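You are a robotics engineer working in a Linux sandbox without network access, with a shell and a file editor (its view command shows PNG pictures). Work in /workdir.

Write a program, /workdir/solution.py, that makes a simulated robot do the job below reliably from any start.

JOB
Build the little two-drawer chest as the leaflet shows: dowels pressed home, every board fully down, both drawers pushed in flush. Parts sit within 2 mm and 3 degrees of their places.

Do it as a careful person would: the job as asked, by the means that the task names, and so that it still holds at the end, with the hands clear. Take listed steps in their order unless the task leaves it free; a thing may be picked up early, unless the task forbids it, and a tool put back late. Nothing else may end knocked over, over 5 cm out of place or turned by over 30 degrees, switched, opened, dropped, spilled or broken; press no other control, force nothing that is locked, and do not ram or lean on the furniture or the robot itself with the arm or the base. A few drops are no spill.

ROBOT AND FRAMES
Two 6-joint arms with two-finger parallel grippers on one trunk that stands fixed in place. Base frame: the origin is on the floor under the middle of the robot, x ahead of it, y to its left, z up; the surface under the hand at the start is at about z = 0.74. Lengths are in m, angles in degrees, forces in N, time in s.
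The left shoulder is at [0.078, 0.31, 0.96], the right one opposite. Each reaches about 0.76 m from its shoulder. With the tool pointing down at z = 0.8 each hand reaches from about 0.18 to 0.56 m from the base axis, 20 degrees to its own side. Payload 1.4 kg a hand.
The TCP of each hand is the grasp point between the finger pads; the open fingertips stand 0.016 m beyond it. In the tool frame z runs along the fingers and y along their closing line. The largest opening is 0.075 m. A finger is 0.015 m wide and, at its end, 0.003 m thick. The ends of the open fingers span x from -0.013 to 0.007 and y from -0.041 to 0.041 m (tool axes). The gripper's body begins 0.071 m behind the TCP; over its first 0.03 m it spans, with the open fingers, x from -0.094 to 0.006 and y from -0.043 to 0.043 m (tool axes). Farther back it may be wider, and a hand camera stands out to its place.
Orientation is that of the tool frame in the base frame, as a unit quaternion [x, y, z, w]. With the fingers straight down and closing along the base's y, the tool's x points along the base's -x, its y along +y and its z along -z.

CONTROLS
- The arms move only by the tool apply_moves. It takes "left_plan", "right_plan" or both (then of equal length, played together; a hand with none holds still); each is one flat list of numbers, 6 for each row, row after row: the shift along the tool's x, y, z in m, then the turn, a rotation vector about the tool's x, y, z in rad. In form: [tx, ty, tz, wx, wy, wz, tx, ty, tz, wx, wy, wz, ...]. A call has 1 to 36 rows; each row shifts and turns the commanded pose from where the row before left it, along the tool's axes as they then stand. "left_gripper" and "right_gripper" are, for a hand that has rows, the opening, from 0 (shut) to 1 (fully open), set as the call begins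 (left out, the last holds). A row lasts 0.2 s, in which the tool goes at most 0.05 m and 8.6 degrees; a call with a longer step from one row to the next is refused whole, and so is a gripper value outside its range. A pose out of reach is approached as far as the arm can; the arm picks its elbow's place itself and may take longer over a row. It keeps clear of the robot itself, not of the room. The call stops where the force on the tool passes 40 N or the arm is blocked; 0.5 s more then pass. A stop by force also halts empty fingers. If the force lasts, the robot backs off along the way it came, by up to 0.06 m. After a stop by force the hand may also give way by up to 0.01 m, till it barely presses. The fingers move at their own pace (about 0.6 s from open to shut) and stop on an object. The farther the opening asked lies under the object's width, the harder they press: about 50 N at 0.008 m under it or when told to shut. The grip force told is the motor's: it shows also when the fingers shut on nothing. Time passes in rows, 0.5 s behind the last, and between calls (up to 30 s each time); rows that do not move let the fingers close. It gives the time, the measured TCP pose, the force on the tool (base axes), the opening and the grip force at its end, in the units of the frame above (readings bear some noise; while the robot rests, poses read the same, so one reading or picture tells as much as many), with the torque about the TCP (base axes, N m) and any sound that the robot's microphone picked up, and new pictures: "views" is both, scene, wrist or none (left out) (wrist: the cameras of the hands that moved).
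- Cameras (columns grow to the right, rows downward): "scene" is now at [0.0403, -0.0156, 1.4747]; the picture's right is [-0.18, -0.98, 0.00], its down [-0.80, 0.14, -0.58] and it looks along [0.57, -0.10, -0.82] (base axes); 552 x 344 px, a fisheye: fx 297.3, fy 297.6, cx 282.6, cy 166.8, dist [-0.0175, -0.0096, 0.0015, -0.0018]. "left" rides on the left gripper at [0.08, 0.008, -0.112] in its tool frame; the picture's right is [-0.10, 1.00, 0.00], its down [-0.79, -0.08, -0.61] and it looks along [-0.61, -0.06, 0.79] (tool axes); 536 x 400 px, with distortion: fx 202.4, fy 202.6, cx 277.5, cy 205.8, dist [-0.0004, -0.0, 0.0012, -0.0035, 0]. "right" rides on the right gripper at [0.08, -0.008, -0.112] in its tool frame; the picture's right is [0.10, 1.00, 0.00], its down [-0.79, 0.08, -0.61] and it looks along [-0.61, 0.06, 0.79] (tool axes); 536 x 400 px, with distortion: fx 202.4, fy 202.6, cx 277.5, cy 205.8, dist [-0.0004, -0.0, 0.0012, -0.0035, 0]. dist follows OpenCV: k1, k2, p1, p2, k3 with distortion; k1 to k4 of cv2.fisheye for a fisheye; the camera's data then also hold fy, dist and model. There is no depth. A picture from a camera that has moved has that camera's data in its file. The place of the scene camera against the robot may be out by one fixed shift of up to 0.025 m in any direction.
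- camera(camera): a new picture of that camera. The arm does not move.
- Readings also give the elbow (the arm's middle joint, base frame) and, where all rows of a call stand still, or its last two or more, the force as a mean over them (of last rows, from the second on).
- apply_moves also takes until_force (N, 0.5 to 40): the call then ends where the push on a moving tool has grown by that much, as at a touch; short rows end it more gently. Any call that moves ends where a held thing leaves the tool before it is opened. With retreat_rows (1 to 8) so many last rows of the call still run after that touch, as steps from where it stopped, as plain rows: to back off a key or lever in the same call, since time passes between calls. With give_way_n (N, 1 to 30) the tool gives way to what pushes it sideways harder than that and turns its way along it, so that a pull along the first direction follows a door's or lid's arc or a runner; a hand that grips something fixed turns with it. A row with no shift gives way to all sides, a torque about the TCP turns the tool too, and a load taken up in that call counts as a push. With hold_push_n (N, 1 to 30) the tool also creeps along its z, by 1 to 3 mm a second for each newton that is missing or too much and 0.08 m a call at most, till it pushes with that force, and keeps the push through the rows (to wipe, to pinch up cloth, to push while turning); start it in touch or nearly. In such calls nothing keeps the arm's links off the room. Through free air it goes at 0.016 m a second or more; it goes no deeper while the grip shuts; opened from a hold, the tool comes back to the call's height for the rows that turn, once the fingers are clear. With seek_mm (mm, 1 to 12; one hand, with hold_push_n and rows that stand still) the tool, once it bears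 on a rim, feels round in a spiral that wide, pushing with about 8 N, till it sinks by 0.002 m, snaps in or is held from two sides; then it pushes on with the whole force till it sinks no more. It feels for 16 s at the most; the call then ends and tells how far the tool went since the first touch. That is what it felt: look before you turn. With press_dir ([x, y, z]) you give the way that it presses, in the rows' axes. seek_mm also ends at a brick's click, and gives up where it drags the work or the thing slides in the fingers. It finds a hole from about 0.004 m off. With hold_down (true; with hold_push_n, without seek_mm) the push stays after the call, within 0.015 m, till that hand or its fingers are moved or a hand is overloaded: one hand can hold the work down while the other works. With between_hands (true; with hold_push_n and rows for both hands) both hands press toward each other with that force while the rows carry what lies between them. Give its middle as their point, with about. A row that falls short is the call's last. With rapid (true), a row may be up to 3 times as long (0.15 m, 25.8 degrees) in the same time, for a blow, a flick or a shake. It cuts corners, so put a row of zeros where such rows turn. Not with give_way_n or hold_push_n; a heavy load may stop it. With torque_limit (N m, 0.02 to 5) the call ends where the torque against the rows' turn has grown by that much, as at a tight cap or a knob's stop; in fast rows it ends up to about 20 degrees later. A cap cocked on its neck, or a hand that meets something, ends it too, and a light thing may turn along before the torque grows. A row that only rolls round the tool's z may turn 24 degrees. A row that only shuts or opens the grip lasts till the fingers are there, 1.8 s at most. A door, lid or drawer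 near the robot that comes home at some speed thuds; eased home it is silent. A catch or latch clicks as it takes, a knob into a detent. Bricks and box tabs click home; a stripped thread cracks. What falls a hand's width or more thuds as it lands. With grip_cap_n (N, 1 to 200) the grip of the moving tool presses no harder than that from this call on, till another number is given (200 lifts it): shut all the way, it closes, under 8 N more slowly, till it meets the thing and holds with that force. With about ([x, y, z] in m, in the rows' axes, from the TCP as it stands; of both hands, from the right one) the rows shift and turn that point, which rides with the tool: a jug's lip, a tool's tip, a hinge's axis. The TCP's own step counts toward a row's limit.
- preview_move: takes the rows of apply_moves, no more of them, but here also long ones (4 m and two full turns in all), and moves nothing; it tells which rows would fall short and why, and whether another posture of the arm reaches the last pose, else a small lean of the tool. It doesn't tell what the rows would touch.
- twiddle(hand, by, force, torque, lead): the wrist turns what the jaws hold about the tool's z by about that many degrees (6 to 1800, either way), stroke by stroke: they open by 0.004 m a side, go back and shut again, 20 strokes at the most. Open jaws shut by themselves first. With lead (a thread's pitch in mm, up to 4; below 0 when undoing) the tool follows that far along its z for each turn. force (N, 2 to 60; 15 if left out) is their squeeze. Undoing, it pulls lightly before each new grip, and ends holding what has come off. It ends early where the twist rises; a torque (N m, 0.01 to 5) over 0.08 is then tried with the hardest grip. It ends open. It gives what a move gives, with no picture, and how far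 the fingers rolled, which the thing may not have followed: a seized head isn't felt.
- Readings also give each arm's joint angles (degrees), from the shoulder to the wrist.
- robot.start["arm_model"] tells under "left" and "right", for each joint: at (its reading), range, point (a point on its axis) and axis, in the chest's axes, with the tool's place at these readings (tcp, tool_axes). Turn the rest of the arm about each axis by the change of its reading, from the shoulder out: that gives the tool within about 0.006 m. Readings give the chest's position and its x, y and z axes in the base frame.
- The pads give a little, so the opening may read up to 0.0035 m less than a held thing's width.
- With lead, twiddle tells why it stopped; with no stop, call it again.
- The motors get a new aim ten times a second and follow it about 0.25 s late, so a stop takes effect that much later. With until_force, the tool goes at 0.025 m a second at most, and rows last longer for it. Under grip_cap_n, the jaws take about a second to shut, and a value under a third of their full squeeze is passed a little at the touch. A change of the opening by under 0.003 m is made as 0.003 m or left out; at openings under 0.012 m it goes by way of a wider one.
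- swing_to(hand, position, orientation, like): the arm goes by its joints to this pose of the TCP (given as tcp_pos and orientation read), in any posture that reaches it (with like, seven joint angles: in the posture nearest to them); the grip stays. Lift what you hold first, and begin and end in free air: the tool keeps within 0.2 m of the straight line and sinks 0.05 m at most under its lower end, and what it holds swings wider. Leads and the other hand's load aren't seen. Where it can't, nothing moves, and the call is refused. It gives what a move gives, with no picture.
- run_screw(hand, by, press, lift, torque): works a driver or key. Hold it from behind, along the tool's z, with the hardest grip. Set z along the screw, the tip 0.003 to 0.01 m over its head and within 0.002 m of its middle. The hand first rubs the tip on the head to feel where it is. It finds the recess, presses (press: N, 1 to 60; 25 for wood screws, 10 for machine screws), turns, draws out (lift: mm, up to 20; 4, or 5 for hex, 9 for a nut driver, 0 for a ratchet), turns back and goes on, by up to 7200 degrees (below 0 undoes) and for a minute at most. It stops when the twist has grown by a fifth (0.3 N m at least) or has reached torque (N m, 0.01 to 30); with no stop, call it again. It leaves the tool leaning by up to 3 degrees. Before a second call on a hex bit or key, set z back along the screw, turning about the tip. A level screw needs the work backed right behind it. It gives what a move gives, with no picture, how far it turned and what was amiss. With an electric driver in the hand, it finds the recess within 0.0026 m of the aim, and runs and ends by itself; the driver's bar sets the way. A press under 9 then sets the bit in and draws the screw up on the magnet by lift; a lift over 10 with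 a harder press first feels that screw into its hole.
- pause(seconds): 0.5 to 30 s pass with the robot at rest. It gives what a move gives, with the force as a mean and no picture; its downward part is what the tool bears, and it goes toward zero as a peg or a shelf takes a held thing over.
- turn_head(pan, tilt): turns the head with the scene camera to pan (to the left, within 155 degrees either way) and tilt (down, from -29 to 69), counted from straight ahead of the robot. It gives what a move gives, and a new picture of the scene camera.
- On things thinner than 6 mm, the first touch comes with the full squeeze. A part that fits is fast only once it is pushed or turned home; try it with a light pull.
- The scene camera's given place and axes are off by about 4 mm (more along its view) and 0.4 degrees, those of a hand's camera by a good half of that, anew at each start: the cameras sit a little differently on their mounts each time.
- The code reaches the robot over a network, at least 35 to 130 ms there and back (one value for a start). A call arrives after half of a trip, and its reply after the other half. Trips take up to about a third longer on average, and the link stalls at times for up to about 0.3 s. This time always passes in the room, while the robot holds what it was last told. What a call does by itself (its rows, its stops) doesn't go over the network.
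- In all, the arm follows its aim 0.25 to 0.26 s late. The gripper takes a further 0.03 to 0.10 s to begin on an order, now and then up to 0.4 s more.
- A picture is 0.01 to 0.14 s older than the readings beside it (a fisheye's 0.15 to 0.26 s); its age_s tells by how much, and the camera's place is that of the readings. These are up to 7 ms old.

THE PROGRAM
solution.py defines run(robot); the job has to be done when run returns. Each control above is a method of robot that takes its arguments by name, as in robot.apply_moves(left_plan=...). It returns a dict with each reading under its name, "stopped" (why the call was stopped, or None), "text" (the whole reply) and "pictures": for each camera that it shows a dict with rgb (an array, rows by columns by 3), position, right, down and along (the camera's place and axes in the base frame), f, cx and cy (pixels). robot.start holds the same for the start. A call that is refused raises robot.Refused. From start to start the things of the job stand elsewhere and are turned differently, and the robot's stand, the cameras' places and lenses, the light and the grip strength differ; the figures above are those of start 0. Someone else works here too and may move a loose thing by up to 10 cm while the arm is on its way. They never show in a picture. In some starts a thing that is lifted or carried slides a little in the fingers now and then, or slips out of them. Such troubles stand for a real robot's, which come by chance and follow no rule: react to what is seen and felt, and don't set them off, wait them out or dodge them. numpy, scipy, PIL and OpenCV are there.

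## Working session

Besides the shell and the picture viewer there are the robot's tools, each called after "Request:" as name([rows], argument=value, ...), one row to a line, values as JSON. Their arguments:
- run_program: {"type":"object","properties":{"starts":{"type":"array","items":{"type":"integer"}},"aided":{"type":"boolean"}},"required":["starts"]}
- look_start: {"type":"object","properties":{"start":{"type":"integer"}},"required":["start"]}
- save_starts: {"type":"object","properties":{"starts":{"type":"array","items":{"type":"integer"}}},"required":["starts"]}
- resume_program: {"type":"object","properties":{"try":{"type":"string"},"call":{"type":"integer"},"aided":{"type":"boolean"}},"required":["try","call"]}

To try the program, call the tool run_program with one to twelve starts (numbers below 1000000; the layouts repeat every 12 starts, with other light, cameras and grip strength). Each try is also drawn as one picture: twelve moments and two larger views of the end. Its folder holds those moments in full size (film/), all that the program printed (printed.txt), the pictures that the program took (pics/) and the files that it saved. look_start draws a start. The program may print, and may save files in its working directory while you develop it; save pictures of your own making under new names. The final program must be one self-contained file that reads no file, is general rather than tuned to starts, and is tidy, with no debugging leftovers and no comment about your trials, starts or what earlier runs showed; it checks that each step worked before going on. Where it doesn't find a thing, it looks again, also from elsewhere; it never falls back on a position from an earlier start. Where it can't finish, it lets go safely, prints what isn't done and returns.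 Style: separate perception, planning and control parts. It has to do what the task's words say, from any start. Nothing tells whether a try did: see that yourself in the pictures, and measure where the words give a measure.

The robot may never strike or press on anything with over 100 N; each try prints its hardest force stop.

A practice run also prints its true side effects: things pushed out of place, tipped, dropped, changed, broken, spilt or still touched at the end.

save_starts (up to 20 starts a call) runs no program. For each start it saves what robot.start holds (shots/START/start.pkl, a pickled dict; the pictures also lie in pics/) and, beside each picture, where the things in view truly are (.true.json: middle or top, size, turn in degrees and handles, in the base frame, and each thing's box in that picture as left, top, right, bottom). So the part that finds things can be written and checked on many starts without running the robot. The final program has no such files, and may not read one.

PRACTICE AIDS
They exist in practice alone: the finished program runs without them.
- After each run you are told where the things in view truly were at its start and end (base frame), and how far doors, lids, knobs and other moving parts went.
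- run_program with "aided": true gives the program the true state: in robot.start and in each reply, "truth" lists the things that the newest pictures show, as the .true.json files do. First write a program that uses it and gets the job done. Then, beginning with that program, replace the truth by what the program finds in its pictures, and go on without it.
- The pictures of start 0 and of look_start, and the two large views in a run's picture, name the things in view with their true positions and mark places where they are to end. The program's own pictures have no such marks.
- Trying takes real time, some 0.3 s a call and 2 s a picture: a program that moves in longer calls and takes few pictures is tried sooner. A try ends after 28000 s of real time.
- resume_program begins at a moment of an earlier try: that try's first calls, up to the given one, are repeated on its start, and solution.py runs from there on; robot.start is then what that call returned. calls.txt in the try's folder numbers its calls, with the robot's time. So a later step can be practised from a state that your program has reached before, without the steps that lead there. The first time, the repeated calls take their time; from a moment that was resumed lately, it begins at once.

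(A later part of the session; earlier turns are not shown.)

```bash
cd /workdir; cat src/m_carcass.py
```

```text
# ======================================================================================
# The job: partition, sides, back and top
# ======================================================================================

# Places on the chest are given in its frame.
BACK_PLACES = [pose((0.057, 0, PLINTH_TOP * MM), rot_z(turn * DEG)) for turn in (-90, 90)]
TOP_PLACE = pose((0, 0, (PLINTH_TOP + 75) * MM))
BACK_FEET = np.array([[-0.1245, 0, 0], [0.1245, 0, 0]])
SEATED = spread(0.5, 0.5, 2, 0.6, 1, 0.25)
FAR_SIDE = {'left': -1, 'right': 1}
# Where each board can be pressed down, in its own frame.
UPRIGHT_SPOTS = [(x, 0, 0.075) for x in (-0.02, 0.008)]
BACK_SPOTS = [(x, 0, 0.073) for x in (-0.07, 0.07)]
TOP_SPOTS = [(-0.006, y, 0.015) for y in (-0.11, 0, 0.11)]


def slanted(place, hand, slide=-8.5, far=(5, 4), near=(7, 17)):
    """A pose of the back at the top of the grooves; unless told otherwise, the one from which a hand feeds it in.

    In millimetres: how far it has slid toward the end that is far from the hand, and how far
    the foot of each end is behind its groove and above the sides.
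    """
    side = FAR_SIDE[hand]
    (x, z), (twist, tip) = np.add(far, near) / 2, side * np.subtract(far, near) / 249
    return pose(place[:3, 3] + np.array([x, side * slide, 75 + z]) * MM, rot_z(-twist) @ rot_x(tip) @ place[:3, :3])


class Righting:
    """Sets a fallen upright on its foot again."""

    def __init__(self, bench):
        self.bench, self.rig, self.plan = bench, bench.rig, bench.plan

    def advance(self, part, stages):
        """Does the next thing toward the upright standing on one of some stages."""
        if part.hand:
            return self.put_down(part, stages)
        choice = self.plan.salvage(part)
        try:
            return self.pick_up(part, choice) if choice else self.shove(part)
        finally:
            part.lost = not part.hand

    def pick_up(self, part, choice):
        hand, way = choice.hand, -(part.pose @ choice.tool)[:3, 2]
        self.rig.go(hand, shifted(part.pose @ choice.tool, 0.06 * way), choice.opening)
        self.rig.look(hand)
        for gap in (0.035, 0.015):
            self.bench.line_up(hand, lambda: part.pose @ choice.tool, gap, way=way)
        self.rig.glide(hand, part.pose @ choice.tool, 0.004)
        self.rig.settle(hand, part.pose @ choice.tool, within=0.001, tries=2, way=0 * UP)
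        self.rig.look(hand)
        width = self.bench.grip(hand, 0.008, 0.015, 0.02, 0.025)
        part.hand, part.grip = hand, inverse(drawn_in(inverse(part.pose) @ self.rig.tool(hand), width))
        self.bench.lift(part)
        self.bench.check_hold(part, spread(3, 3, 3, 5, 5, 5))

    def shove(self, part):
        """Pushes on one end, but not against anything that holds it back."""
        stroke = self.plan.shove(part)
        if not stroke:
            raise Trouble(f'no hand can get at the fallen {part.name}')
        hand, way = stroke.hand, unit((stroke.end - stroke.tool)[:3, 3])
        self.rig.go(hand, raised(stroke.tool, 0.04), 0.0)
        self.bench.line_up(hand, lambda: stroke.tool, 0.015, within=0.0015)
        for tool in np.linspace(stroke.tool, stroke.end, 6):
            self.rig.glide(hand, tool, 0.005)
            if (tool - self.rig.tool(hand))[:3, 3] @ way > 0.008:
                break
        self.rig.relax(hand)
        self.rig.glide(hand, shifted(self.rig.tool(hand), 0.04 * UP - 0.01 * way))
        part.pose = shifted(part.pose, (tool - stroke.tool)[:3, 3])

    def put_down(self, part, stages):
        """Stands the held upright on a stage; if the hand cannot turn it so far, the other one takes it first."""
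        tools = [(stage @ inverse(part.grip), 0) for stage in self.plan.vacant(part, stages)]
        choice = self.plan.choose(part.hand, Grips(0.03, tools), [np.eye(4)])
        if choice.score > -2.5:
            self.bench.set_down(part, choice.tool @ part.grip)
        else:
            self.bench.pass_on(part, *self.plan.second_grip(part))


class Carcass:
    """Puts up the boards of the chest."""

    def __init__(self, bench):
        self.bench, self.survey, self.rig, self.world, self.plan = bench, bench.survey, bench.rig, bench.world, bench.plan
        self.chest, self.onward, self.righting = self.world.chest, None, Righting(bench)

    def stand(self, upright):
        """Stands the partition or a side on its two dowels."""
        place = pose(np.array([0, UPRIGHTS[upright.name][2], PLINTH_TOP]) * MM)
        stages = [self.world.top.pose @ pose((-0.01, y, 0.015), rot_z(turn * DEG))
                  for y in (-0.06, -0.03, 0, 0.03, 0.06) for turn in range(-135, 136, 15)]
        if upright.fallen:
            return self.righting.advance(upright, stages)
        if not upright.hand and not upright.base:
            self.bench.fetch(upright, UPRIGHT_GRIPS, [self.chest.pose @ raised(place, 0.012)], stages=stages)
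        if upright.hand:
            self.mount(upright, place, 0.019)
        return self.approve(upright, place, UPRIGHT_SPOTS)

    def fit_back(self):
        """Slides the back down the grooves of the sides."""
        back = self.world.back
        if not back.hand and not back.base:
            self.take_back(back)
        if back.hand and self.onward and back.hand != self.onward.hand:
            self.bench.pass_on(back, self.onward, self.plan.rendezvous(back, self.onward))
        if back.hand:
            self.thread(back, max(BACK_PLACES, key=lambda place: self.plan.ease(
                back.hand, self.back_way(place, back.hand) @ inverse(back.grip), 0.01).sum()))
        self.approve(back, max(BACK_PLACES, key=lambda place: place[:3, 0] @ back.pose[:3, 0]), BACK_SPOTS, 0.07)

    def back_way(self, place, hand):
        return self.chest.pose @ np.array([raised(slanted(place, hand), -0.012), place])

    def take_back(self, back):
        """Takes up the back with the hand that is to fit it, or with the other one, which is to pass it on."""
        direct = best_of([self.plan.choose(hand, BACK_GRIPS, [back.pose, *self.back_way(place, hand)], [back])
                          for place in BACK_PLACES for hand in HANDS])
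        first, last = self.plan.relay('left', back, BACK_GRIPS, self.back_way(BACK_PLACES[0], 'right'))
        if last and first.score / 3 + last.score - 0.5 > direct.score:
            self.onward = last
            self.bench.take(back, first)
        elif direct:
            self.onward = None
            self.bench.take(back, direct)
        else:
            raise Trouble('no hand can bring the back to its place')

    def lower(self, part, place, height, step):
        """Aims a held part at a height over its place, and tells how much higher it has stayed."""
        self.rig.glide(part.hand, self.chest.pose @ raised(place, height) @ inverse(part.grip), step)
        return part.pose[2, 3] - place[2, 3] - height

    def thread(self, back, place):
        """Feeds the held back into the grooves and lowers it; if that fails, lifts it out again."""
        hand = back.hand
        self.bench.bring(back, self.chest.pose @ raised(slanted(place, hand), 0.012))
        self.survey.watch(back, [self.chest.pose @ place])
        try:
            self.feed_in(back, place)
            for height in (0.045, 0.025, 0.008):
                if self.lower(back, place, height, 0.004) > 0.006:
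                    break
            self.rig.press(hand, 8)
        except Trouble:
            self.rig.relax(hand)
            self.bench.lift(back)
            raise
        self.leave(back, place, 0.075)

    def feed_in(self, back, place):
        """Sweeps the back's far end along its side until it slips into the groove, then the near end over the other one."""
        hand, side = back.hand, FAR_SIDE[back.hand]
        near, far = sorted(BACK_FEET, key=lambda foot: side * apply(place, foot)[1])

        def sweep(offsets, foot, force=(0, 0, 0), step=0.003):
            self.rig.glide(hand, self.chest.pose @ slanted(place, hand, *offsets) @ inverse(back.grip), step,
                           force=self.chest.pose[:3, :3] @ force, point=apply(back.grip, foot))
            return side * apply(inverse(self.chest.pose), back.pose[:3, 3])[1]

        self.bench.hover(back, self.chest, slanted(place, hand), far, within=0.001)
        sweep((-8.5, (5, -9), (7, 4)), far)
        sweep((-3, (5, -9), (7, 4)), far, (0, side * 0.7, 0))
        if not any(sweep((slide, (-2, -9), (7, 4)), far, (-1, 0, 0), 0.001) > -0.0022 for slide in (-2, -2, -2)):
            raise Trouble('the back has not found the first groove')
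        self.rig.relax(hand)
        sweep((0.5, (0, -10), (5, 4)), near)
        sweep((1, (0, -14), (5, -1.5)), near, (0, side * 0.7, 0))
        for behind in (-3, -3, 3):
            sweep((0.5, (0, -15), (behind, -2)), near, (0.4 * behind, 0, 0), 0.001)
            sweep((0, (0, -16), (0, -5)), near)
            if apply(back.pose, near)[2] < place[2, 3] + 0.0715:
                break
        self.rig.relax(hand)
        self.lower(back, place, 0.06, 0.003)
        self.chest.stir(1)
        self.bench.check_hold(back)
        if apply(back.pose, BACK_FEET)[:, 2].max() > place[2, 3] + 0.07:
            raise Trouble('the back has not found its grooves')

    def cap(self):
        """Puts the top on the six pins."""
        top = self.world.top
        if not top.hand and not top.base:
            self.bench.fetch(top, TOP_GRIPS, [self.chest.pose @ raised(TOP_PLACE, height) for height in (0.012, 0)])
        if top.hand:
            self.mount(top, TOP_PLACE, 0.0097)
        self.approve(top, TOP_PLACE, TOP_SPOTS)

    def mount(self, part, place, pegs):
        """Lowers a held board onto pegs that stand out so far, and presses it down."""
        hand = part.hand
        self.bench.bring(part, self.chest.pose @ raised(place, pegs + 0.02), self.chest.pose @ raised(place, pegs))
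        self.survey.watch(part, [self.chest.pose @ place])
        for _ in range(3):
            self.bench.hover(part, self.chest, raised(place, pegs + 0.0025))
            self.lower(part, place, pegs - 0.005, 0.002)
            self.rub(part, place, pegs - 0.0042)
            if self.lower(part, place, pegs - 0.0085, 0.002) < 0.004:
                self.rig.press(hand, 12)
                return self.leave(part, place, pegs)
            self.rig.relax(hand)
            self.rig.rise(hand, 0.008)
            self.chest.stir(0.7)
            self.bench.check_hold(part)
        raise Trouble(f'the {part.name} has not found its pegs')

    def rub(self, part, place, sunk):
        """Moves a board that rests on its pegs round a small circle until it has sunk to a height; this rights pegs that lean."""
        for turn in np.arange(0, 481, 60) * DEG:
            height = (part.pose - self.chest.pose @ place)[2, 3]
            if height < sunk:
                break
            self.lower(part, shifted(place, 0.0025 * rot_z(turn)[:, 0]), height - 0.0002, 0.002)

    def leave(self, part, place, guided):
        """Lets go of a board that is guided over so long a way to its place, and looks at it."""
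        hand = part.hand
        self.rig.relax(hand)
        self.rig.release(hand, self.rig.arms[hand].width + 0.012)
        part.base, part.pose = self.chest, self.chest.pose @ raised(place, np.clip(part.pose[2, 3] - place[2, 3], 0, guided))
        part.doubt(SEATED)
        self.rig.rise(hand, 0.04)
        self.rig.look(hand)

    def misfit(self, part, place):
        """Measures how far a mounted board is from being fully down; infinite if it is beside its place."""
        self.survey.inspect(part)
        corners = part.shell(1.0)
        off = apply(inverse(self.chest.pose) @ part.pose, corners) - apply(place, corners)
        return off[:, 2].max() if np.abs(off[:, :2]).max() < 0.004 else np.inf

    def approve(self, part, place, spots, guided=0.007):
        """Counts a mounted board as part of the chest once it is fully down, and presses on it where it is high.

        If that does not help, it is to be taken up again.
        """
        for attempt in range(6):
            misfit = self.misfit(part, place)
            if misfit < 0.0016 + 0.0001 * attempt:
                return self.chest.join(part, place)
            if attempt in (1, 2, 3) and misfit < guided:
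                self.bench.push_down(max(apply(part.pose, spots), key=lambda spot: spot[2]), 25)
                part.pose = self.chest.pose @ place
                part.doubt(SEATED)
        part.base = None
        raise Trouble(f'the {part.name} is not fully down')
```

```bash
cd /workdir; cat src/k_board.py
```

```text
# ======================================================================================
# The job: handling parts, and bringing the work within reach
# ======================================================================================

IN_HAND = spread(1.2, 0.3, 1.2, 0.5, 2, 0.4)


class Bench:
    """Takes hold of parts and moves them about."""

    def __init__(self, survey):
        self.survey, self.rig, self.world, self.cal, self.plan = survey, survey.rig, survey.world, survey.cal, survey.plan

    def line_up(self, hand, aim, gap, point=TIP_MIDDLE, way=UP, within=0.0008, turn=DEG, tries=4):
        """Brings a hand, under the cameras' eyes, to a gap short of the pose that the aim gives by the latest pictures."""
        for _ in range(3):
            self.rig.settle(hand, shifted(aim(), gap * way), point, within, tries, way, turn)
            self.rig.look(hand)
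            if self.world.chest.lost:
                raise Trouble('the chest is not where it was')
            if self.rig.is_at(hand, shifted(aim(), gap * way), point, 1.5 * within, way, 1.5 * turn):
                break

    def grip(self, hand, *widths):
        """Shuts the fingers, and checks that they have stopped on something of one of these widths."""
        width = self.rig.set_fingers(hand, 0)
        if not any(max(wanted - 0.004, 0.001) < width < wanted + 0.0025 for wanted in widths):
            raise Trouble(f'the {hand} fingers have missed their hold')
        return width

    def check_hold(self, part, doubt=IN_HAND):
        """Measures how a part sits in the fingers, even if it has swung round between them."""
        part.doubt(doubt, self.rig.tool(part.hand))
        pictures, seen = self.rig.look(part.hand)
        if self.rig.arms[part.hand].width < 0.001:
            raise Trouble(f'the {part.name} has slipped from the fingers')
        if part.lost:
            tool = self.rig.tool(part.hand)
            swung = [tool @ pose(R=rot_y(angle * DEG)) @ part.grip for angle in range(-60, 61, 8)]
            place = track_down(pictures[0], part, self.world.besides(part), swung, spread(4, 4, 4, 3, 3, 3))
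            part.grip, part.lost = part.grip if place is None else inverse(tool) @ place, False
            self.rig.carry()
        return part in seen

    def take(self, part, choice, errand=None):
        """Grips a wall of a part from above and lifts the part clear."""
        hand = choice.hand
        self.rig.go(hand, raised(part.pose @ choice.tool, 0.05), choice.opening)
        part.stir(0.7)
        if part not in self.rig.look(hand)[1]:
            part.lost = True
            raise Trouble(f'the {part.name} is not where it was')
        self.line_up(hand, lambda: part.pose @ choice.tool, 0.028, within=0.0012)
        self.rig.glide(hand, part.pose @ choice.tool)
        self.rig.settle(hand, part.pose @ choice.tool, within=0.0015, tries=2)
        self.rig.look(hand)
        self.pinch(part, choice)
        part.taken_from, part.errand, part.base = part.pose, errand, None
        self.lift(part)
        self.check_hold(part)

    def lift(self, part):
        """Raises a held part until it is out of whatever guides it."""
        for _ in range(3):
            self.rig.rise(part.hand, 0.03)
            if Solids(self.plan.things()).distance(apply(part.pose, part.shell())).min() > 0.002:
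                break

    def pinch(self, part, choice):
        """Shuts the fingers on a wall, which draws it in line with them."""
        self.grip(choice.hand, choice.width)
        off = step_between(choice.tool, inverse(part.pose) @ self.rig.tool(choice.hand))
        part.hand, part.grip = choice.hand, inverse(choice.tool @ step_pose(off * [1, 0, 1, 0, 1, 0]))

    def pass_on(self, part, choice, place):
        """Has the other hand take a held wall over its upper edge, at a place."""
        giver, taker = part.hand, choice.hand
        self.bring(part, place)
        self.rig.travel(taker, part.pose @ raised(choice.tool, 0.05), choice.opening + 0.006)
        for gap in (0.028, 0.028, 0):
            self.rig.look(*HANDS)
            self.rig.settle(taker, part.pose @ raised(choice.tool, gap), within=0.0015, tries=3)
        self.pinch(part, choice)
        self.rig.set_fingers(giver, choice.opening + 0.006)
        self.rig.glide(giver, self.plan.withdrawal(giver))
        self.rig.park(giver)
        self.check_hold(part)

    def hover(self, part, base, place, point=(0, 0, 0), way=UP, within=0.0008, turn=0.4 * DEG, tries=7):
        """Lines up a point of a held part with a place in the frame of a base."""
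        point = apply(part.grip, point)
        self.line_up(part.hand, lambda: base.pose @ place @ inverse(part.grip), 0, point, way, within, turn, tries)

    def bring(self, part, place, *onward):
        """Carries a held part to a place; if it has turned too far in the fingers for that or what follows, it is to go back."""
        tools = np.array([place, *onward]) @ inverse(part.grip)
        if not part.fallen and joint_room(self.cal.joints(part.hand, tools)).min() < -5 * DEG:
            part.errand = part.taken_from
            raise Trouble(f'the {part.name} sits badly in the fingers')
        self.rig.go(part.hand, tools[0])
        self.check_hold(part)

    def set_down(self, part, place):
        hand = part.hand
        self.bring(part, raised(place, 0.025))
        self.hover(part, self.world.board, raised(place, 0.006), within=0.002, turn=DEG, tries=4)
        self.rig.glide(hand, raised(place, -0.0015) @ inverse(part.grip), 0.003)
        self.rig.release(hand, self.rig.arms[hand].width + 0.012)
        part.rest(place[2, 3])
        self.rig.rise(hand, 0.04)
        self.rig.look(hand)

    def deliver(self, part):
        """Sets a part down at the end of its errand; should that fail, its errand is to go back."""
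        place, part.errand = part.errand, part.taken_from
        self.set_down(part, place)

    def fetch(self, part, last_grips, goals, grips=None, stages=()):
        """Takes up a part so that it can go through its goals, and sets it down for a new grip where that is needed."""
        for _ in range(4):
            choice, stage = self.plan.transfer(part, last_grips, goals, grips or last_grips, stages)
            if not choice:
                break
            self.take(part, choice, stage)
            if stage is None:
                return
            self.deliver(part)
        raise Trouble(f'no hand can bring the {part.name} to its place')

    def push_down(self, point, force):
        """Presses on a point with the shut fingers."""
        choice = self.plan.either(touches(point + 0.008 * UP, -UP), [np.eye(4)])
        if not choice:
            raise Trouble('no hand can press there')
        self.rig.go(choice.hand, raised(choice.tool, 0.015), 0.0)
        self.line_up(choice.hand, lambda: choice.tool, -0.003, within=0.0015)
        self.rig.press(choice.hand, force)
        self.rig.relax(choice.hand)
        self.rig.rise(choice.hand, 0.035)

    def take_handle(self, hand, moved):
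        for _ in range(3):
            choice = self.plan.handle(hand, moved)
            if not choice:
                raise Trouble(f'the {hand} hand finds no hold on the work board')
            over = self.plan.above(hand, choice.tool, 0.05 if hand == 'right' else 0.075)
            self.rig.go(hand, over, choice.opening)
            self.survey.update_dowels(self.rig.look(hand)[0][0])
            if self.plan.leeway(choice) > 0.002:
                break
        self.rig.settle(hand, over, within=0.002)
        self.line_up(hand, lambda: choice.tool, 0.014, within=0.0012)
        self.rig.glide(hand, choice.tool)
        self.grip(hand, choice.width)
        return choice.opening

    def slide_board(self, goal):
        """Slides the work board with both hands to a pose in the base frame."""
        start = self.cal.board()
        moved = inverse(start) @ goal
        openings = {hand: self.take_handle(hand, moved) for hand in HANDS}
        first = {hand: self.rig.tool(hand) for hand in HANDS}
        way = unit(moved[:3, 3])
        forces = {hand: 6 * way + 4 * UP for hand in HANDS}
        try:
            for _ in range(20):
                left_over = max((apply(moved, first[hand][:3, 3]) - self.rig.tool(hand)[:3, 3]) @ way for hand in HANDS)
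                if left_over < 0.005:
                    break
                ends = {hand: shifted(moved @ first[hand], -max(left_over - 0.02, 0) * way) for hand in HANDS}
                self.rig.follow({hand: self.rig.course(hand, raised(end, (self.rig.tool(hand) - end)[2, 3]), forces[hand])
                                 for hand, end in ends.items()}, 0.006)
                # Pushing along the table also drives the soft arms up or down; they are kept lifting a little.
                forces = {hand: 0.7 * np.clip(self.rig.arms[hand].force[2] + 3, -15, 15) * UP for hand in HANDS}
        finally:
            with contextlib.suppress(Trouble):
                self.rig.relax(*HANDS)
            before, after = (np.array([tools[hand][:3, 3] * [1, 1, 0] for hand in HANDS])
                             for tools in (first, {hand: self.rig.tool(hand) for hand in HANDS}))
            R = rot_z(np.diff([np.arctan2(*(ends[0] - ends[1])[1::-1]) for ends in (before, after)])[0])
            self.survey.shift_board(start @ pose(after.mean(axis=0) - R @ before.mean(axis=0), R), 4 * MM, 0.7 * DEG)
            self.world.dowels = []
            for hand in HANDS:
                self.rig.set_fingers(hand, openings[hand])
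            for hand in HANDS:
                self.rig.rise(hand, 0.09, 0.012)
            for hand in HANDS:
                self.rig.look(hand)
```

```bash
cd /workdir; cat src/l_dowels.py
```

```text
# ======================================================================================
# The job: the dowels
# ======================================================================================

DEEP, SHALLOW = 0.0155, 0.0105
DOWEL_SINKS = 0.011
DOWEL_IN_HAND = spread(1.5, 0.3, 1.5, 1.5, 5, 1.5)


class Dowelling:
    """Picks up the dowels, stands them up by passing them from hand to hand, and presses them into the plinth."""

    def __init__(self, bench):
        self.bench, self.survey, self.rig, self.world, self.plan = bench, bench.survey, bench.rig, bench.world, bench.plan
        self.empty = list(HOLES)
        self.misses, self.tries = [], 0

    def mouth(self, hole):
        return apply(self.world.chest.pose, np.array([*hole, PLINTH_TOP]) * MM)

    def ease_at(self, hand, hole):
        """How easily a hand presses a dowel into a hole, and how far it leans for that."""
        options = [(standing_grips(self.mouth(hole) + [0, 0, 0.022], DEEP, [lean]), lean) for lean in (12, 18, 24)]
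        return max((self.plan.ease(hand, grips.tools).max() - (lean - 12) / 5, lean * DEG) for grips, lean in options)

    def holes_of(self, hand):
        """The empty holes that a hand serves about as well as the other one; those it serves far better come first."""
        lead = {hole: max(self.ease_at(hand, hole)[0], -20) - max(self.ease_at(other(hand), hole)[0], -20) for hole in self.empty}
        return sorted((hole for hole in self.empty if lead[hole] > -1), key=lambda hole: -lead[hole])

    def advance(self):
        """Does the next thing toward one more dowel in the plinth."""
        dowel = next((dowel for dowel in self.world.dowels if dowel.hand), None)
        if dowel is None:
            return self.take_next()
        self.tries += 1
        if self.tries > 2:
            return self.lay_out(dowel)
        holes, overlap = self.holes_of(dowel.hand), self.overlap(dowel)
        upright = dowel.grip[2, 2] > 0.8 and 0.0115 < overlap < 0.019
        for hole in holes if upright else ():
            choice = self.way_to_insert(dowel, hole)
            if choice.score > -7:
                return self.insert(dowel, hole, choice)
        if abs(dowel.grip[1, 2]) > 0.5 or dowel.grip[2, 2] < -0.7 or overlap > 0.016 or not self.hand_over(dowel):
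            self.lay_out(dowel)
        return None

    @staticmethod
    def overlap(dowel):
        """How much of a held dowel's length is not clear of the fingers, counted from its held end."""
        along = np.arange(-0.015, 0.0151, 0.0005)
        points = apply(dowel.grip, along[:, None] * UP) * [1, 0, 1]
        between = Solids([make_hand('', 0, np.eye(4))]).distance(points) < 0.0002
        return along[between].max(initial=-0.015) + 0.015

    def way_to_take(self, hand, dowel, squeeze, ignore=()):
        if stands(dowel):
            grips = standing_grips(dowel.pose[:3, 3], *((DEEP, (12, 20, 28)) if self.holes_of(hand) else (SHALLOW, (36, 28))))
        elif squeeze:
            return self.plan.squeeze(hand, dowel, ignore)
        else:
            grips = free_end_grips(dowel.pose)
        grips.merits -= 2 * self.plan.hides(hand, grips.tools, dowel, ignore)
        return self.plan.choose(hand, grips, [np.eye(4)], [dowel, *ignore])

    def choose_dowel(self, ignore=()):
        """The worth of the loose dowel that is best taken next, the dowel, the way to take it, and if that is a mere squeeze."""
        serves = {hand: bool(self.holes_of(hand)) for hand in HANDS}
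        best = (-np.inf, None, Choice(), False)
        for squeeze in (False, True):
            for dowel, hand in itertools.product(self.world.loose_dowels(), HANDS):
                if squeeze and (best[0] > -3.5 or stands(dowel)):
                    continue
                choice = self.way_to_take(hand, dowel, squeeze, ignore)
                direct = serves[hand] if stands(dowel) else serves[other(hand)]
                detour = 2.5 if squeeze else 0 if direct else 1.5
                worth = choice.score - detour + 2 * stands(dowel) - 2 * self.missed(dowel)
                best = max(best, (worth, dowel, choice, squeeze), key=lambda option: option[0])
        return best

    def missed(self, dowel):
        return sum(np.linalg.norm(dowel.pose[:3, 3] - miss) < 0.007 for miss in self.misses)

    def take_next(self):
        """Takes the handiest loose dowel; if none is handy, looks for more or nudges one."""
        if not self.world.loose_dowels():
            self.survey.find_dowels(len(self.empty))
        worth, dowel, choice, squeeze = self.choose_dowel()
        if worth < -6 and len(self.world.loose_dowels()) < len(self.empty):
            self.survey.find_dowels(len(self.empty), views=5)
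            worth, dowel, choice, squeeze = self.choose_dowel()
        if worth < -6 and self.clear_way(worth):
            return None
        if worth < -6:
            pushes = [(self.plan.nudge(hand, loose), loose)
                      for loose in self.world.loose_dowels() for hand in HANDS if not stands(loose)]
            push, loose = max(pushes, key=lambda pair: pair[0].score - 2 * self.missed(pair[1]), default=(Choice(), None))
            if push and push.score - 2 * self.missed(loose) > worth - 1:
                return self.nudge(loose, push)
        if not choice:
            self.world.dowels = []
            raise Trouble('no loose dowel can be taken')
        return self.pick(dowel, choice, squeeze)

    def clear_way(self, worth):
        """Moves a drawer or the top aside if that makes a dowel much easier to take, and tells if there was such a move."""
        for part in [*self.world.drawers, self.world.top]:
            if any(Solids([part]).distance(dowel.pose[None, :3, 3], 0.1)[0] < 0.07 for dowel in self.world.loose_dowels()):
                better, dowel, free, squeeze = self.choose_dowel([part])
                spare = better - max(worth + 2, -7)
                for place, choice in self.plan.asides(part, dowel.pose[:3, 3]) if spare > 0 else ():
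                    here, part.pose = part.pose, place
                    loss, part.pose = free.score - self.way_to_take(free.hand, dowel, squeeze).score, here
                    if loss < min(spare, 1) + 0.5:
                        if self.survey.still_there(dowel):
                            self.bench.take(part, choice, place)
                            self.bench.deliver(part)
                        return True
        return False

    def approach(self, dowel, choice, replan):
        """Brings a hand over a dowel and looks; tells the choice as it stands then, or None if the dowel is gone."""
        planned, leeway = dowel.pose, self.plan.leeway(choice, [dowel])
        self.misses.append(planned[:3, 3])
        if self.plan.hides(choice.hand, choice.tool, dowel) and not self.survey.still_there(dowel):
            return None
        self.rig.go(choice.hand, raised(choice.tool, 0.04), choice.opening)
        dowel.stir(0 if stands(dowel) else 0.6)
        changed = self.survey.look_round(choice.hand, planned) or self.plan.leeway(choice, [dowel]) < min(leeway - 0.0015, 0.003)
        if dowel not in self.world.dowels or self.world.lost():
            return None
        if changed or np.linalg.norm(step_between(planned, dowel.pose)[:5] * [1, 1, 1, 0.015, 0.015]) > 0.002:
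            least, choice = min(choice.score - 2, -3.5), replan()
            if choice.score < least:
                return None
            self.rig.go(choice.hand, raised(choice.tool, 0.04), choice.opening)
        return choice

    def nudge(self, dowel, push):
        push = self.approach(dowel, push, lambda: self.plan.nudge(push.hand, dowel))
        if push:
            self.bench.line_up(push.hand, lambda: push.tool, 0.012, within=0.0012)
            self.rig.glide(push.hand, raised(push.tool, -0.0015), 0.004)
            self.rig.glide(push.hand, raised(push.end, -0.0015), 0.003)
            self.world.dowels.remove(dowel)
            self.rig.rise(push.hand, 0.035)
            self.survey.find_dowels(len(self.world.loose_dowels()) + 1, (dowel.pose + push.end - push.tool)[:3, 3], 4)

    def pick(self, dowel, choice, squeeze):
        hand = choice.hand
        choice = self.approach(dowel, choice, lambda: self.way_to_take(hand, dowel, squeeze))
        if not choice:
            return
        planned = dowel.pose

        def aim():
            return shifted(choice.tool, (dowel.pose - planned)[:3, 3] * [1, 1, stands(dowel)])

        self.bench.line_up(hand, aim, 0.019 if stands(dowel) else 0.011)
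        self.rig.glide(hand, raised(aim(), 0 if stands(dowel) else -0.0015), 0.005)
        self.world.dowels.remove(dowel)
        self.clamp(hand, dowel)
        self.world.dowels.append(dowel)
        hole = next((hole for hole in self.empty if np.linalg.norm(self.mouth(hole)[:2] - planned[:2, 3]) < 0.004), None)
        if hole and stands(dowel):
            self.drive(dowel, hole)
        else:
            self.rig.rise(hand, 0.04)
            self.check_hold(dowel)

    def clamp(self, hand, dowel):
        width, tool = self.bench.grip(hand, 0.008, 0.03), self.rig.tool(hand)
        if width < 0.0053:
            raise Trouble(f'the {hand} fingers hold something thinner than a dowel')
        grip = inverse(tool) @ dowel.pose
        if abs(grip[1, 2]) > 0.5:
            grip[:3, 2] = np.cross([0, 1, 0], tool[2, :3])
        dowel.hand, dowel.grip, self.tries = hand, clamped(grip, width > 0.02), 0
        dowel.pose = tool @ dowel.grip

    def check_hold(self, dowel):
        return self.bench.check_hold(dowel, DOWEL_IN_HAND)

    def lay_out(self, dowel):
        """Lays a held dowel down where there is room to take it by one end."""
        hand = dowel.hand
        for _ in range(3):
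            tool, place = self.plan.laying(dowel, hand if self.holes_of(other(hand)) else other(hand))
            self.rig.go(hand, raised(tool, 0.03))
            if not self.survey.look_round(hand, place):
                break
        self.rig.settle(hand, raised(tool, 0.008), within=0.002)
        self.rig.glide(hand, raised(tool, -0.001), 0.004)
        self.rig.release(hand, self.rig.arms[hand].width + 0.01)
        dowel.pose = pose([*dowel.pose[:2, 3], place[2, 3]], place[:3, :3])
        dowel.doubt(spread(3, 3, 0.4, 1, 1, 8))
        self.rig.rise(hand, 0.035)
        self.rig.look(hand)

    def hand_over(self, dowel):
        giver, taker = dowel.hand, other(dowel.hand)
        holes = self.holes_of(taker)
        leans, overlap = ([self.ease_at(taker, holes[0])[1]], DEEP) if holes else ([50 * DEG, 75 * DEG], SHALLOW)
        meeting = self.plan.meeting(dowel, leans, overlap)
        if meeting is None:
            return False
        giving, taking, lean = meeting
        self.rig.go(giver, giving)
        self.check_hold(dowel)
        self.rig.travel(taker, shifted(taking, 0.05 * dowel.pose[:3, 2]), 0.02)
        wanted = axial_grip(lean, min(overlap, 0.028 - self.overlap(dowel)))

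        def aim():
            options = spun(dowel.pose @ FLIP, 360) @ inverse(wanted)
            return options[np.argmax(np.sum(options[:, :3, :3] * taking[:3, :3], axis=(1, 2)))]

        for gap in (0.032, overlap + 0.004, overlap + 0.004):
            self.rig.look(*HANDS)
            self.rig.settle(taker, shifted(aim(), gap * dowel.pose[:3, 2]), way=dowel.pose[:3, 2])
        self.rig.glide(taker, aim(), 0.005)
        self.rig.settle(taker, aim(), within=0.0012, tries=2, way=np.zeros(3))
        self.rig.look(*HANDS)
        self.clamp(taker, dowel)
        dowel.doubt(DOWEL_IN_HAND / 2, self.rig.tool(taker))
        self.rig.set_fingers(giver, 0.02)
        self.rig.glide(giver, shifted(self.rig.tool(giver), 0.04 * unit(0.5 * dowel.pose[:3, 2] - self.rig.tool(giver)[:3, 2])))
        self.rig.look(*HANDS)
        self.rig.park(giver)
        return True

    def way_to_insert(self, dowel, hole):
        grips = Grips(0.01, [(tool, 0) for tool in spun(pose(self.mouth(hole) + DOWEL_END) @ FLIP, 48) @ inverse(dowel.grip)])
        grips.merits = -np.abs(self.plan.cal.joints(dowel.hand, grips.tools)[:, 4]) * 6
        return self.plan.choose(dowel.hand, grips, [np.eye(4)])

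    def insert(self, dowel, hole, choice):
        """Lowers a held dowel into a hole, anew if it lands on the rim, and drives it home."""
        hand = dowel.hand

        def aim():
            return plumb(choice.tool, dowel.grip, self.mouth(hole))

        self.rig.go(hand, raised(choice.tool, 0.025))
        self.survey.watch(dowel, [choice.tool @ dowel.grip])
        for _ in range(3):
            self.check_hold(dowel)
            foot = apply(dowel.grip, DOWEL_END)
            self.bench.line_up(hand, aim, 0.004, foot, tries=6)
            self.rig.glide(hand, raised(aim(), -0.0075), 0.002, point=foot)
            self.rig.look(hand)
            off = apply(dowel.pose, DOWEL_END) - self.mouth(hole)
            if off[2] < -0.0018 and np.linalg.norm(off[:2]) < 0.003:
                return self.drive(dowel, hole)
            self.rig.relax(hand)
            self.rig.rise(hand, 0.008)
            self.world.chest.stir(1)
        raise Trouble('the dowel has not found its hole')

    def bear_down(self, dowel, start, force):
        """Adds some force to the push on a held dowel, along the line straight down from a pose of the hand."""
        sunk = (start - self.rig.tool(dowel.hand))[2, 3]
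        self.rig.glide(dowel.hand, raised(start, -sunk - 0.002), 0.001, force=-force * UP, point=apply(dowel.grip, DOWEL_END))

    def drive(self, dowel, hole):
        """Presses a dowel that is in its hole until it snaps, and then home; lets go, and measures how far it stands out."""
        hand, chest = dowel.hand, self.world.chest
        home = pose(np.array([*hole, PLINTH_TOP]) * MM + DOWEL_END - DOWEL_SINKS * UP)
        start, snaps = self.rig.tool(hand), self.rig.snaps
        with contextlib.suppress(Trouble):
            for force in (6, 3, 3, 3, 3, 3):
                if self.rig.snaps == snaps and self.rig.arms[hand].force[2] < 23:
                    self.bear_down(dowel, start, force)
            self.bear_down(dowel, start, 4)
        # Fingers that reach far down the dowel land on the plinth before it is home.
        snapped = self.rig.snaps > snaps
        sure = snapped and self.overlap(dowel) < 0.0175
        chest.stir(1)
        self.rig.relax(hand)
        self.rig.release(hand, 0.02)
        dowel.pose = chest.pose @ raised(home, 0 if sure else 0.002)
        dowel.doubt(spread(1, 1, 0.5 if sure else 3, 0.5, 0.5, 0.5))
        self.rig.rise(hand, 0.035)
        picture = self.rig.look(hand)[0][0]
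        if not snapped and not self.trace(dowel, hole, picture):
            self.world.dowels.remove(dowel)
            self.survey.find_dowels(len(self.world.loose_dowels()) + 1, self.mouth(hole), 3)
        elif dowel.pose[2, 3] < home[2, 3] + (0.002 if sure else 0.0012):
            self.empty.remove(hole)
            self.world.dowels.remove(dowel)
            chest.join(dowel, home)

    def trace(self, dowel, hole, picture):
        """Finds a dowel that has not snapped in, in its hole or standing beside it, and tells if it is at either place.

        From one side the two can look alike, so a picture from another side decides.
        """
        def find(view, places):
            return track_down(view, dowel, self.world.besides(dowel), places, spread(2, 2, 0.3, 1, 1, 1), 0.3)

        steps = np.arange(-0.016, 0.017, 0.004)
        beside = find(picture, [pose(self.mouth(hole) + DOWEL_END + (x, y, 0)) for x, y in itertools.product(steps, steps)])
        points = apply(dowel.pose, dowel.shell()) + 0.012 * UP
        picture = self.survey.look_at(points, np.ones(len(points)), 0.06, [picture]) or picture
        place = find(picture, [dowel.pose] if beside is None else [dowel.pose, beside])
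        if place is not None:
            dowel.pose = place
        return place is not None
```

```bash
cd /workdir; cat src/i_control.py; sed -n 330,428p src/d_vision.py
```

```text
# ======================================================================================
# Control: moving the soft arms, gripping, pressing and looking
# ======================================================================================

def rows_along(hand, joints):
    tools = [forward(q, hand) for q in joints]
    return np.array([step_between(a, b) for a, b in zip(tools, tools[1:])])


def paced(paths, steps):
    """Joint angles, row by row, along the hands' paths: with given row lengths, starting and ending gently."""
    moves = np.array([rows_along(hand, path) for hand, path in paths.items()])
    sizes = np.maximum(np.linalg.norm(moves[..., :3], axis=2), np.linalg.norm(moves[..., 3:], axis=2) / 3.2).max(axis=0)
    run = np.r_[0, np.cumsum(sizes / steps + 1e-9)]
    for count in itertools.count(1):
        speeds = np.minimum(1, np.minimum(np.arange(1, count + 1) / 2, np.arange(count, 0, -1) / 3))
        if speeds.sum() >= run[-1]:
            break
    marks = np.r_[0, np.cumsum(speeds), speeds.sum()] * run[-1] / speeds.sum()
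    return {hand: np.array([np.interp(marks, run, column) for column in path.T]).T for hand, path in paths.items()}


def parked(hand):
    """Joint angles that keep a hand out of the way and out of the scene camera's view."""
    side = 1 if hand == 'left' else -1
    return backward(pose([0.315, side * 0.53, 0.97], tool_axes(side * 20 * DEG, 15 * DEG)), hand)


class Rig:
    """Works the robot, and keeps the world and the calibration in step with it."""

    def __init__(self, robot, world):
        self.robot, self.world = robot, world
        self.arms = {hand: Arm(hand, robot.start) for hand in HANDS}
        lenses = {hand: Picture(robot.start['pictures'][hand], hand) for hand in HANDS}
        self.cal = Calibration({hand: inverse(forward(arm.q, hand)) @ lenses[hand].given for hand, arm in self.arms.items()})
        self.plan = Planner(world, self.cal, self.arms, lenses)
        self.tool = self.plan.tool
        self.onlooker, self.snaps = None, 0

    def call(self, name, **arguments):
        try:
            reply = getattr(self.robot, name)(**arguments)
        except self.robot.Refused as refusal:
            raise Trouble(f'{name} was refused: {refusal}')
        for hand, arm in self.arms.items():
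            if hand + '_tcp_pos' in reply:
                moved = arm.read(reply)
                if moved > 0.15 * DEG:
                    self.cal.travelled(hand, moved)
        if reply.get('stopped'):
            self.forget_command(*HANDS)
        self.snaps += 'snap' in str(reply.get('heard'))
        self.carry()
        return reply

    def carry(self):
        for part in self.world.parts():
            if part.hand:
                part.pose = self.tool(part.hand) @ part.grip

    def send(self, joints, opening=None, **options):
        """One call of rows through the joint angles of one or both hands; raises Trouble if they do not all run."""
        for hand, path in joints.items():
            options[hand + '_plan'] = rows_along(hand, path).ravel().tolist()
            if opening is not None:
                options[hand + '_gripper'] = float(np.clip(opening / FULL_OPENING, 0, 1))
            self.arms[hand].command = path[-1]
        try:
            reply = self.call('apply_moves', **options)
            fault = reply['stopped'] or next((key for key in reply if 'hand out of reach' in key), None)
            if fault:
                raise Trouble(fault)
        except Trouble:
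            self.forget_command(*HANDS)
            raise
        return reply

    def hold_still(self, *hands, rows=1, **options):
        return self.send({hand: [self.arms[hand].command] * (rows + 1) for hand in hands}, **options)

    def forget_command(self, *hands):
        for arm in map(self.arms.get, hands):
            arm.command, arm.command_known, arm.sag = arm.q, False, np.zeros(6)

    def follow(self, paths, steps, opening=None):
        joints = paced({hand: np.vstack([self.arms[hand].command, path]) for hand, path in paths.items()}, steps)
        for first in range(0, min(map(len, joints.values())) - 1, 36):
            self.send({hand: path[first:first + 37] for hand, path in joints.items()}, opening)

    def regain_command(self, hand):
        """Puts the command where the arm is, after a call that has left it unknown."""
        arm = self.arms[hand]
        if not arm.command_known:
            tool, arm.command = forward(arm.q, hand), arm.q
            with contextlib.suppress(Trouble):
                self.call('swing_to', hand=hand, position=tool[:3, 3].tolist(),
                          orientation=Rotation.from_matrix(tool[:3, :3]).as_quat().tolist())
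            arm.command_known = True

    def move(self, hand, goal, opening=None, wary=False):
        """Takes a hand to some joint angles by a free way, and tells if it got there; if wary, it stops before a tight spot."""
        arm, load = self.arms[hand], self.world.load(hand)
        if not np.all(np.isfinite(goal)):
            raise Trouble(f'the {hand} hand does not reach')
        self.onlooker = None if hand == self.onlooker else self.onlooker
        self.regain_command(hand)
        opening = None if load else opening
        path, clear = self.plan.route(hand, goal, max(arm.width, opening or 0))
        stop = np.flatnonzero(clear[:np.flatnonzero(clear < 0.011).max(initial=0)] > 0.015).max(initial=0)
        short = wary and stop > 6
        if short:
            path, clear = path[:stop + 1], clear[:stop + 1]
        steps = np.clip(1.2 * np.minimum(clear[1:], clear[:-1]), 0.008, 0.03 if load else 0.04)
        fade = np.clip(np.linspace(4, -4, len(path)), 0, 1)[:, None]
        last = np.clip((path[-1] - path[max(-4, -len(path))]) / STICKING, -1, 1)
        path = path + fade * (arm.command - arm.q) + fade[::-1] * 0.8 * STICKING * last
        arm.sag = np.zeros(6)
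        self.follow({hand: path[1:]}, steps, opening)
        if np.abs(arm.command - arm.q).max() > 2.2 * DEG:
            self.forget_command(hand)
        return not short

    def travel(self, hand, tool, opening=None):
        """Takes a hand to a pose, with a look before any tight spot."""
        if not self.move(hand, self.cal.joints(hand, tool), opening, wary=True):
            before = self.plan.space(hand).clearance(tool, self.arms[hand].width)
            self.look(hand)
            if self.plan.space(hand).clearance(tool, self.arms[hand].width) < min(before - 0.002, 0):
                raise Trouble(f'something is in the way of the {hand} hand')
            self.move(hand, self.cal.joints(hand, tool), opening)

    def go(self, hand, tool, opening=None):
        """Takes a hand to a pose, with the other one out of its way."""
        if self.plan.near(hand, tool):
            self.park(other(hand))
        self.travel(hand, tool, opening)

    def park(self, *hands):
        for hand in hands:
            if np.abs(self.arms[hand].q - parked(hand)).max() > 5 * DEG:
                self.move(hand, parked(hand))

    def course(self, hand, goal, force=(0, 0, 0), point=TIP_MIDDLE):
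        """Commands that move a hand straight to a pose, leading each joint by its friction and by a force to be added."""
        self.regain_command(hand)
        arm = self.arms[hand]
        start, shares = self.tool(hand) @ pose(point), np.linspace(0, 1, 9)
        tools = np.array([blend(start, goal @ pose(point), share) for share in shares]) @ pose(-point)
        path = self.cal.joints(hand, tools, arm.sense)
        way = path[-1] - path[0]
        path += self.cal.joints(hand, goal, np.where(np.abs(way) > 0.15 * DEG, np.sign(way), arm.sense)) - path[-1]
        if joint_room(path).min() < min(joint_room(arm.q), 0) - 6 * DEG:
            raise Trouble(f'the {hand} hand does not reach')
        moving = np.abs(way) > np.array([0.03, 0.03, 0.04, 0.06, 0.08, 0.25]) * DEG
        lead = arm.command - arm.q
        taut = (lead - arm.sag) * np.sign(way) > 0.5 * STICKING
        lead = np.where(moving & ~taut, arm.sag + STICKING * np.sign(way), lead)
        extra = jacobian(path[-1], hand, point)[:3].T @ self.cal.board()[:3, :3] @ force / STIFFNESS
        path = path[1:] + lead + shares[1:, None] * extra
        path[-1] = np.where(moving, path[-1], arm.command + extra)
        return path

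    def glide(self, hand, goal, step=0.008, **options):
        self.follow({hand: self.course(hand, goal, **options)}, step)

    def is_at(self, hand, goal, point, within, way, turn):
        """Whether a point of a hand is where the goal puts it; along a given way it may be further off."""
        error = apply(self.tool(hand), point) - apply(goal, point)
        askew = np.linalg.norm(step_between(self.tool(hand), goal)[3:])
        return np.linalg.norm(error - 0.6 * (error @ way) * way) < within and askew < turn

    def settle(self, hand, goal, point=TIP_MIDDLE, within=0.0008, tries=4, way=UP, turn=DEG):
        """Corrects a hand until it is at its goal, or has had so many tries."""
        for _ in range(tries):
            if self.is_at(hand, goal, point, within, way, turn):
                break
            self.glide(hand, goal, point=point)

    def relax(self, *hands):
        """Takes back the commands to where the arms are, so that they no longer push."""
        for hand in hands:
            self.regain_command(hand)
        self.follow({hand: [self.arms[hand].q] for hand in hands}, 0.015)
        for hand in hands:
            self.arms[hand].sag = np.zeros(6)

    def rise(self, hand, height, step=0.01):
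        """Lifts a hand straight up, or as nearly so as the arm can."""
        self.glide(hand, self.cal.tool(hand, self.plan.lifted(hand, self.arms[hand].q, height)), step)

    def press(self, hand, force):
        """Presses straight down for some seconds."""
        rows = {hand + '_plan': [0.0] * 6 * 20}
        try:
            self.call('apply_moves', hold_push_n=force, press_dir=(-self.tool(hand)[2, :3]).tolist(), **rows)
        finally:
            self.forget_command(hand)
            self.world.chest.stir(1)

    def set_fingers(self, hand, opening):
        self.hold_still(hand, opening=opening)
        return self.arms[hand].width

    def release(self, hand, opening):
        load = self.world.load(hand)
        if load:
            load.hand = load.errand = None
        self.set_fingers(hand, opening)
        self.world.chest.stir(0.5)

    def pictures(self, *hands):
        """New pictures of some hands' cameras, at the poses that the readings lead to expect."""
        reply = self.hold_still(*hands, views='wrist')
        pictures = [Picture(reply['pictures'][hand], hand) for hand in hands]
        for picture, arm in zip(pictures, map(self.arms.get, hands)):
            picture.pose, picture.cov, _ = self.cal.expect(arm.hand, arm.q, arm.sense)
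        return pictures

    def take_bearings(self, hand, share):
        """Finds out roughly where a hand is, and tells if so great a share of the outlines has borne that out."""
        picture = bearings(self.pictures(hand)[0], self.world.parts(), self.plan.hand(hand))
        picture.cov = picture.cov + spread(2, 2, 2, 0.4, 0.4, 0.4)
        sure = picture.outline.share_found() > share
        if sure:
            self.cal.learn(hand, self.arms[hand].q, self.arms[hand].sense, picture)
        return sure

    def look(self, *hands):
        """Takes pictures, also with an onlooker's camera, and refines all by them; tells the pictures and the parts seen."""
        pictures = self.pictures(*hands, *[self.onlooker] * (self.onlooker not in (None, *hands)))
        blockers = [self.world.room] + [self.plan.hand(hand) for hand in HANDS]
        tools = {hand: self.tool(hand) for hand in HANDS}
        parts = self.world.parts()
        seen = observe(pictures, parts, blockers)
        for picture in pictures:
            picture.blockers, picture.solids = blockers, Solids(parts + blockers[1:])
            tools[picture.hand] = picture.pose @ self.cal.fingers[picture.hand]
            if picture.sound:
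                self.cal.learn(picture.hand, self.arms[picture.hand].q, self.arms[picture.hand].sense, picture)
        for part in seen:
            if part.hand:
                part.grip = inverse(tools[part.hand]) @ part.pose
        self.carry()
        return pictures, seen
            break
        reach = 4 if moved < 8 else 6
    after = np.linalg.inv(information + np.linalg.inv(cov))
    for i, block in enumerate(blocks):
        block.cov = after[6 * i:6 * i + 6, 6 * i:6 * i + 6]
    first = 0
    for outline in outlines:
        outline.trust = trust[first:first + len(outline.owner)]
        outline.picture.outline = outline
        first += len(outline.owner)
    return {part: (int(np.sum(owner == i)), int(np.sum(trust[owner == i] > 0.4))) for i, part in enumerate(parts)}


def refine(pictures, parts, free, blockers):
    """Fits, but keeps only what the edges bear out.  Returns the parts that were found."""
    before = {part: (part.pose, part.cov) for part in free}
    for part in free:
        part.stir(0.1)
    counts = fit(pictures, parts, free, blockers)
    seen = [part for part, (looked, found) in counts.items() if found >= max(6, 0.5 * looked)]
    for picture in pictures:
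        found = (picture.outline.trust > 0.4) & np.array([part in seen for part in parts])[picture.outline.owner]
        picture.sound, picture.counts = found.sum() >= max(6, 0.36 * len(found)), counts
    for part in free:
        if part not in seen:
            part.pose, part.cov = before[part]
    return seen


def bearings(picture, parts, hand):
    """Fits a hand's camera whose pose is in great doubt from starts all round; gives the copy of its picture that fits best."""
    def trial(start):
        twin = copy.copy(picture)
        twin.pose = start
        fit([twin], parts, (), [hand.at(start @ inverse(picture.pose) @ hand.pose)])
        return twin

    def best(twins):
        return max(twins, key=lambda twin: np.sum(twin.outline.trust - 0.3))

    shifts = itertools.product((-0.03, 0, 0.03), (-0.05, -0.025, 0, 0.025, 0.05), (0,))
    fitted = best(trial(shifted(picture.pose, shift)) for shift in shifts)
    for step in np.random.default_rng(0).multivariate_normal(np.zeros(6), 2 * picture.cov, 60):
        if fitted.outline.share_found() < 0.75:
            fitted = best([fitted, trial(picture.pose @ step_pose(step))])
    return fitted


def seek(pictures, part, others):
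    """A clearly better pose, somewhat further afield, for a part whose outline was hardly found; or None."""
    looked, found = pictures[0].counts[part]
    if part.boxes and looked >= 14 and found < 0.68 * looked:
        for size in (3,) if part.base else (3, 9):
            twin = part.at(part.pose)
            twin.stir(size)
            wanted, got = fit(list(map(copy.copy, pictures)), [twin], [twin], list(map(copy.copy, others)))[twin]
            if got > max(0.58 * wanted, 1.15 * found + 4):
                return twin.pose
    return None


def likeliest(picture, part, others, starts, play):
    """Fits copies of a part from several places, and gives the one that the edges bear out best."""
    def support(twin):
        trial = copy.copy(picture)
        twin.doubt(play)
        looked, _ = fit([trial], [twin], [twin], list(map(copy.copy, others + picture.blockers)))[twin]
        return trial.outline.trust.sum() / max(looked, 20)

    return max(map(part.at, starts), key=support)


def observe(pictures, parts, blockers):
    """Refines the cameras and all parts but the first; does so anew if one of them has strayed."""
    before = [(thing, thing.pose, thing.cov) for thing in pictures + parts + blockers]
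    seen = refine(pictures, parts, parts[1:], blockers)
    places = {part: seek(pictures, part, [rest for rest in parts if rest is not part] + blockers) for part in parts[1:]}
    strays = {part: place for part, place in places.items() if place is not None}
    if strays:
        for thing, place, cov in before:
            thing.pose, thing.cov = strays.get(thing, place), cov
        for part in strays:
            part.stir(1)
        seen = refine(pictures, parts, parts[1:], blockers)
    for part, (looked, found) in pictures[0].counts.items():
        missing = looked >= 25 and found < 0.3 * looked and all(picture.sound for picture in pictures)
        part.lost = bool(part.boxes) and part not in seen and (part.lost or missing)
    return seen


def foresee(picture, part, base, blockers):
    """How uncertain the corners of a part would be against a base, going by one picture that is yet to be taken."""
    outline = Outline(picture, [part, base], Solids([part, base, *blockers], bulk=False))
    noise = np.hypot(outline.noise, 0.3 * MM * np.linalg.norm(outline.slope, axis=1))
    J = outline.jacobian(part.pose) / (noise * np.where(outline.sides[:, 0] == outline.sides[:, 1], 2, 1))[:, None]
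    prior = np.linalg.inv(part.play + spread(1.5, 1.5, 1.5, 0.5, 0.5, 0.5) * (1 if part.hand else 0.2))
    cov = sum(np.linalg.inv(J[outline.owner == i].T @ J[outline.owner == i] + prior) for i in (0, 1))
    levers = np.array([np.c_[np.eye(3), np.cross(np.eye(3), corner).T] for corner in part.shell(1.0)])
    return np.sqrt(np.einsum('nij,jk,nik->n', levers, cov, levers).mean())
```

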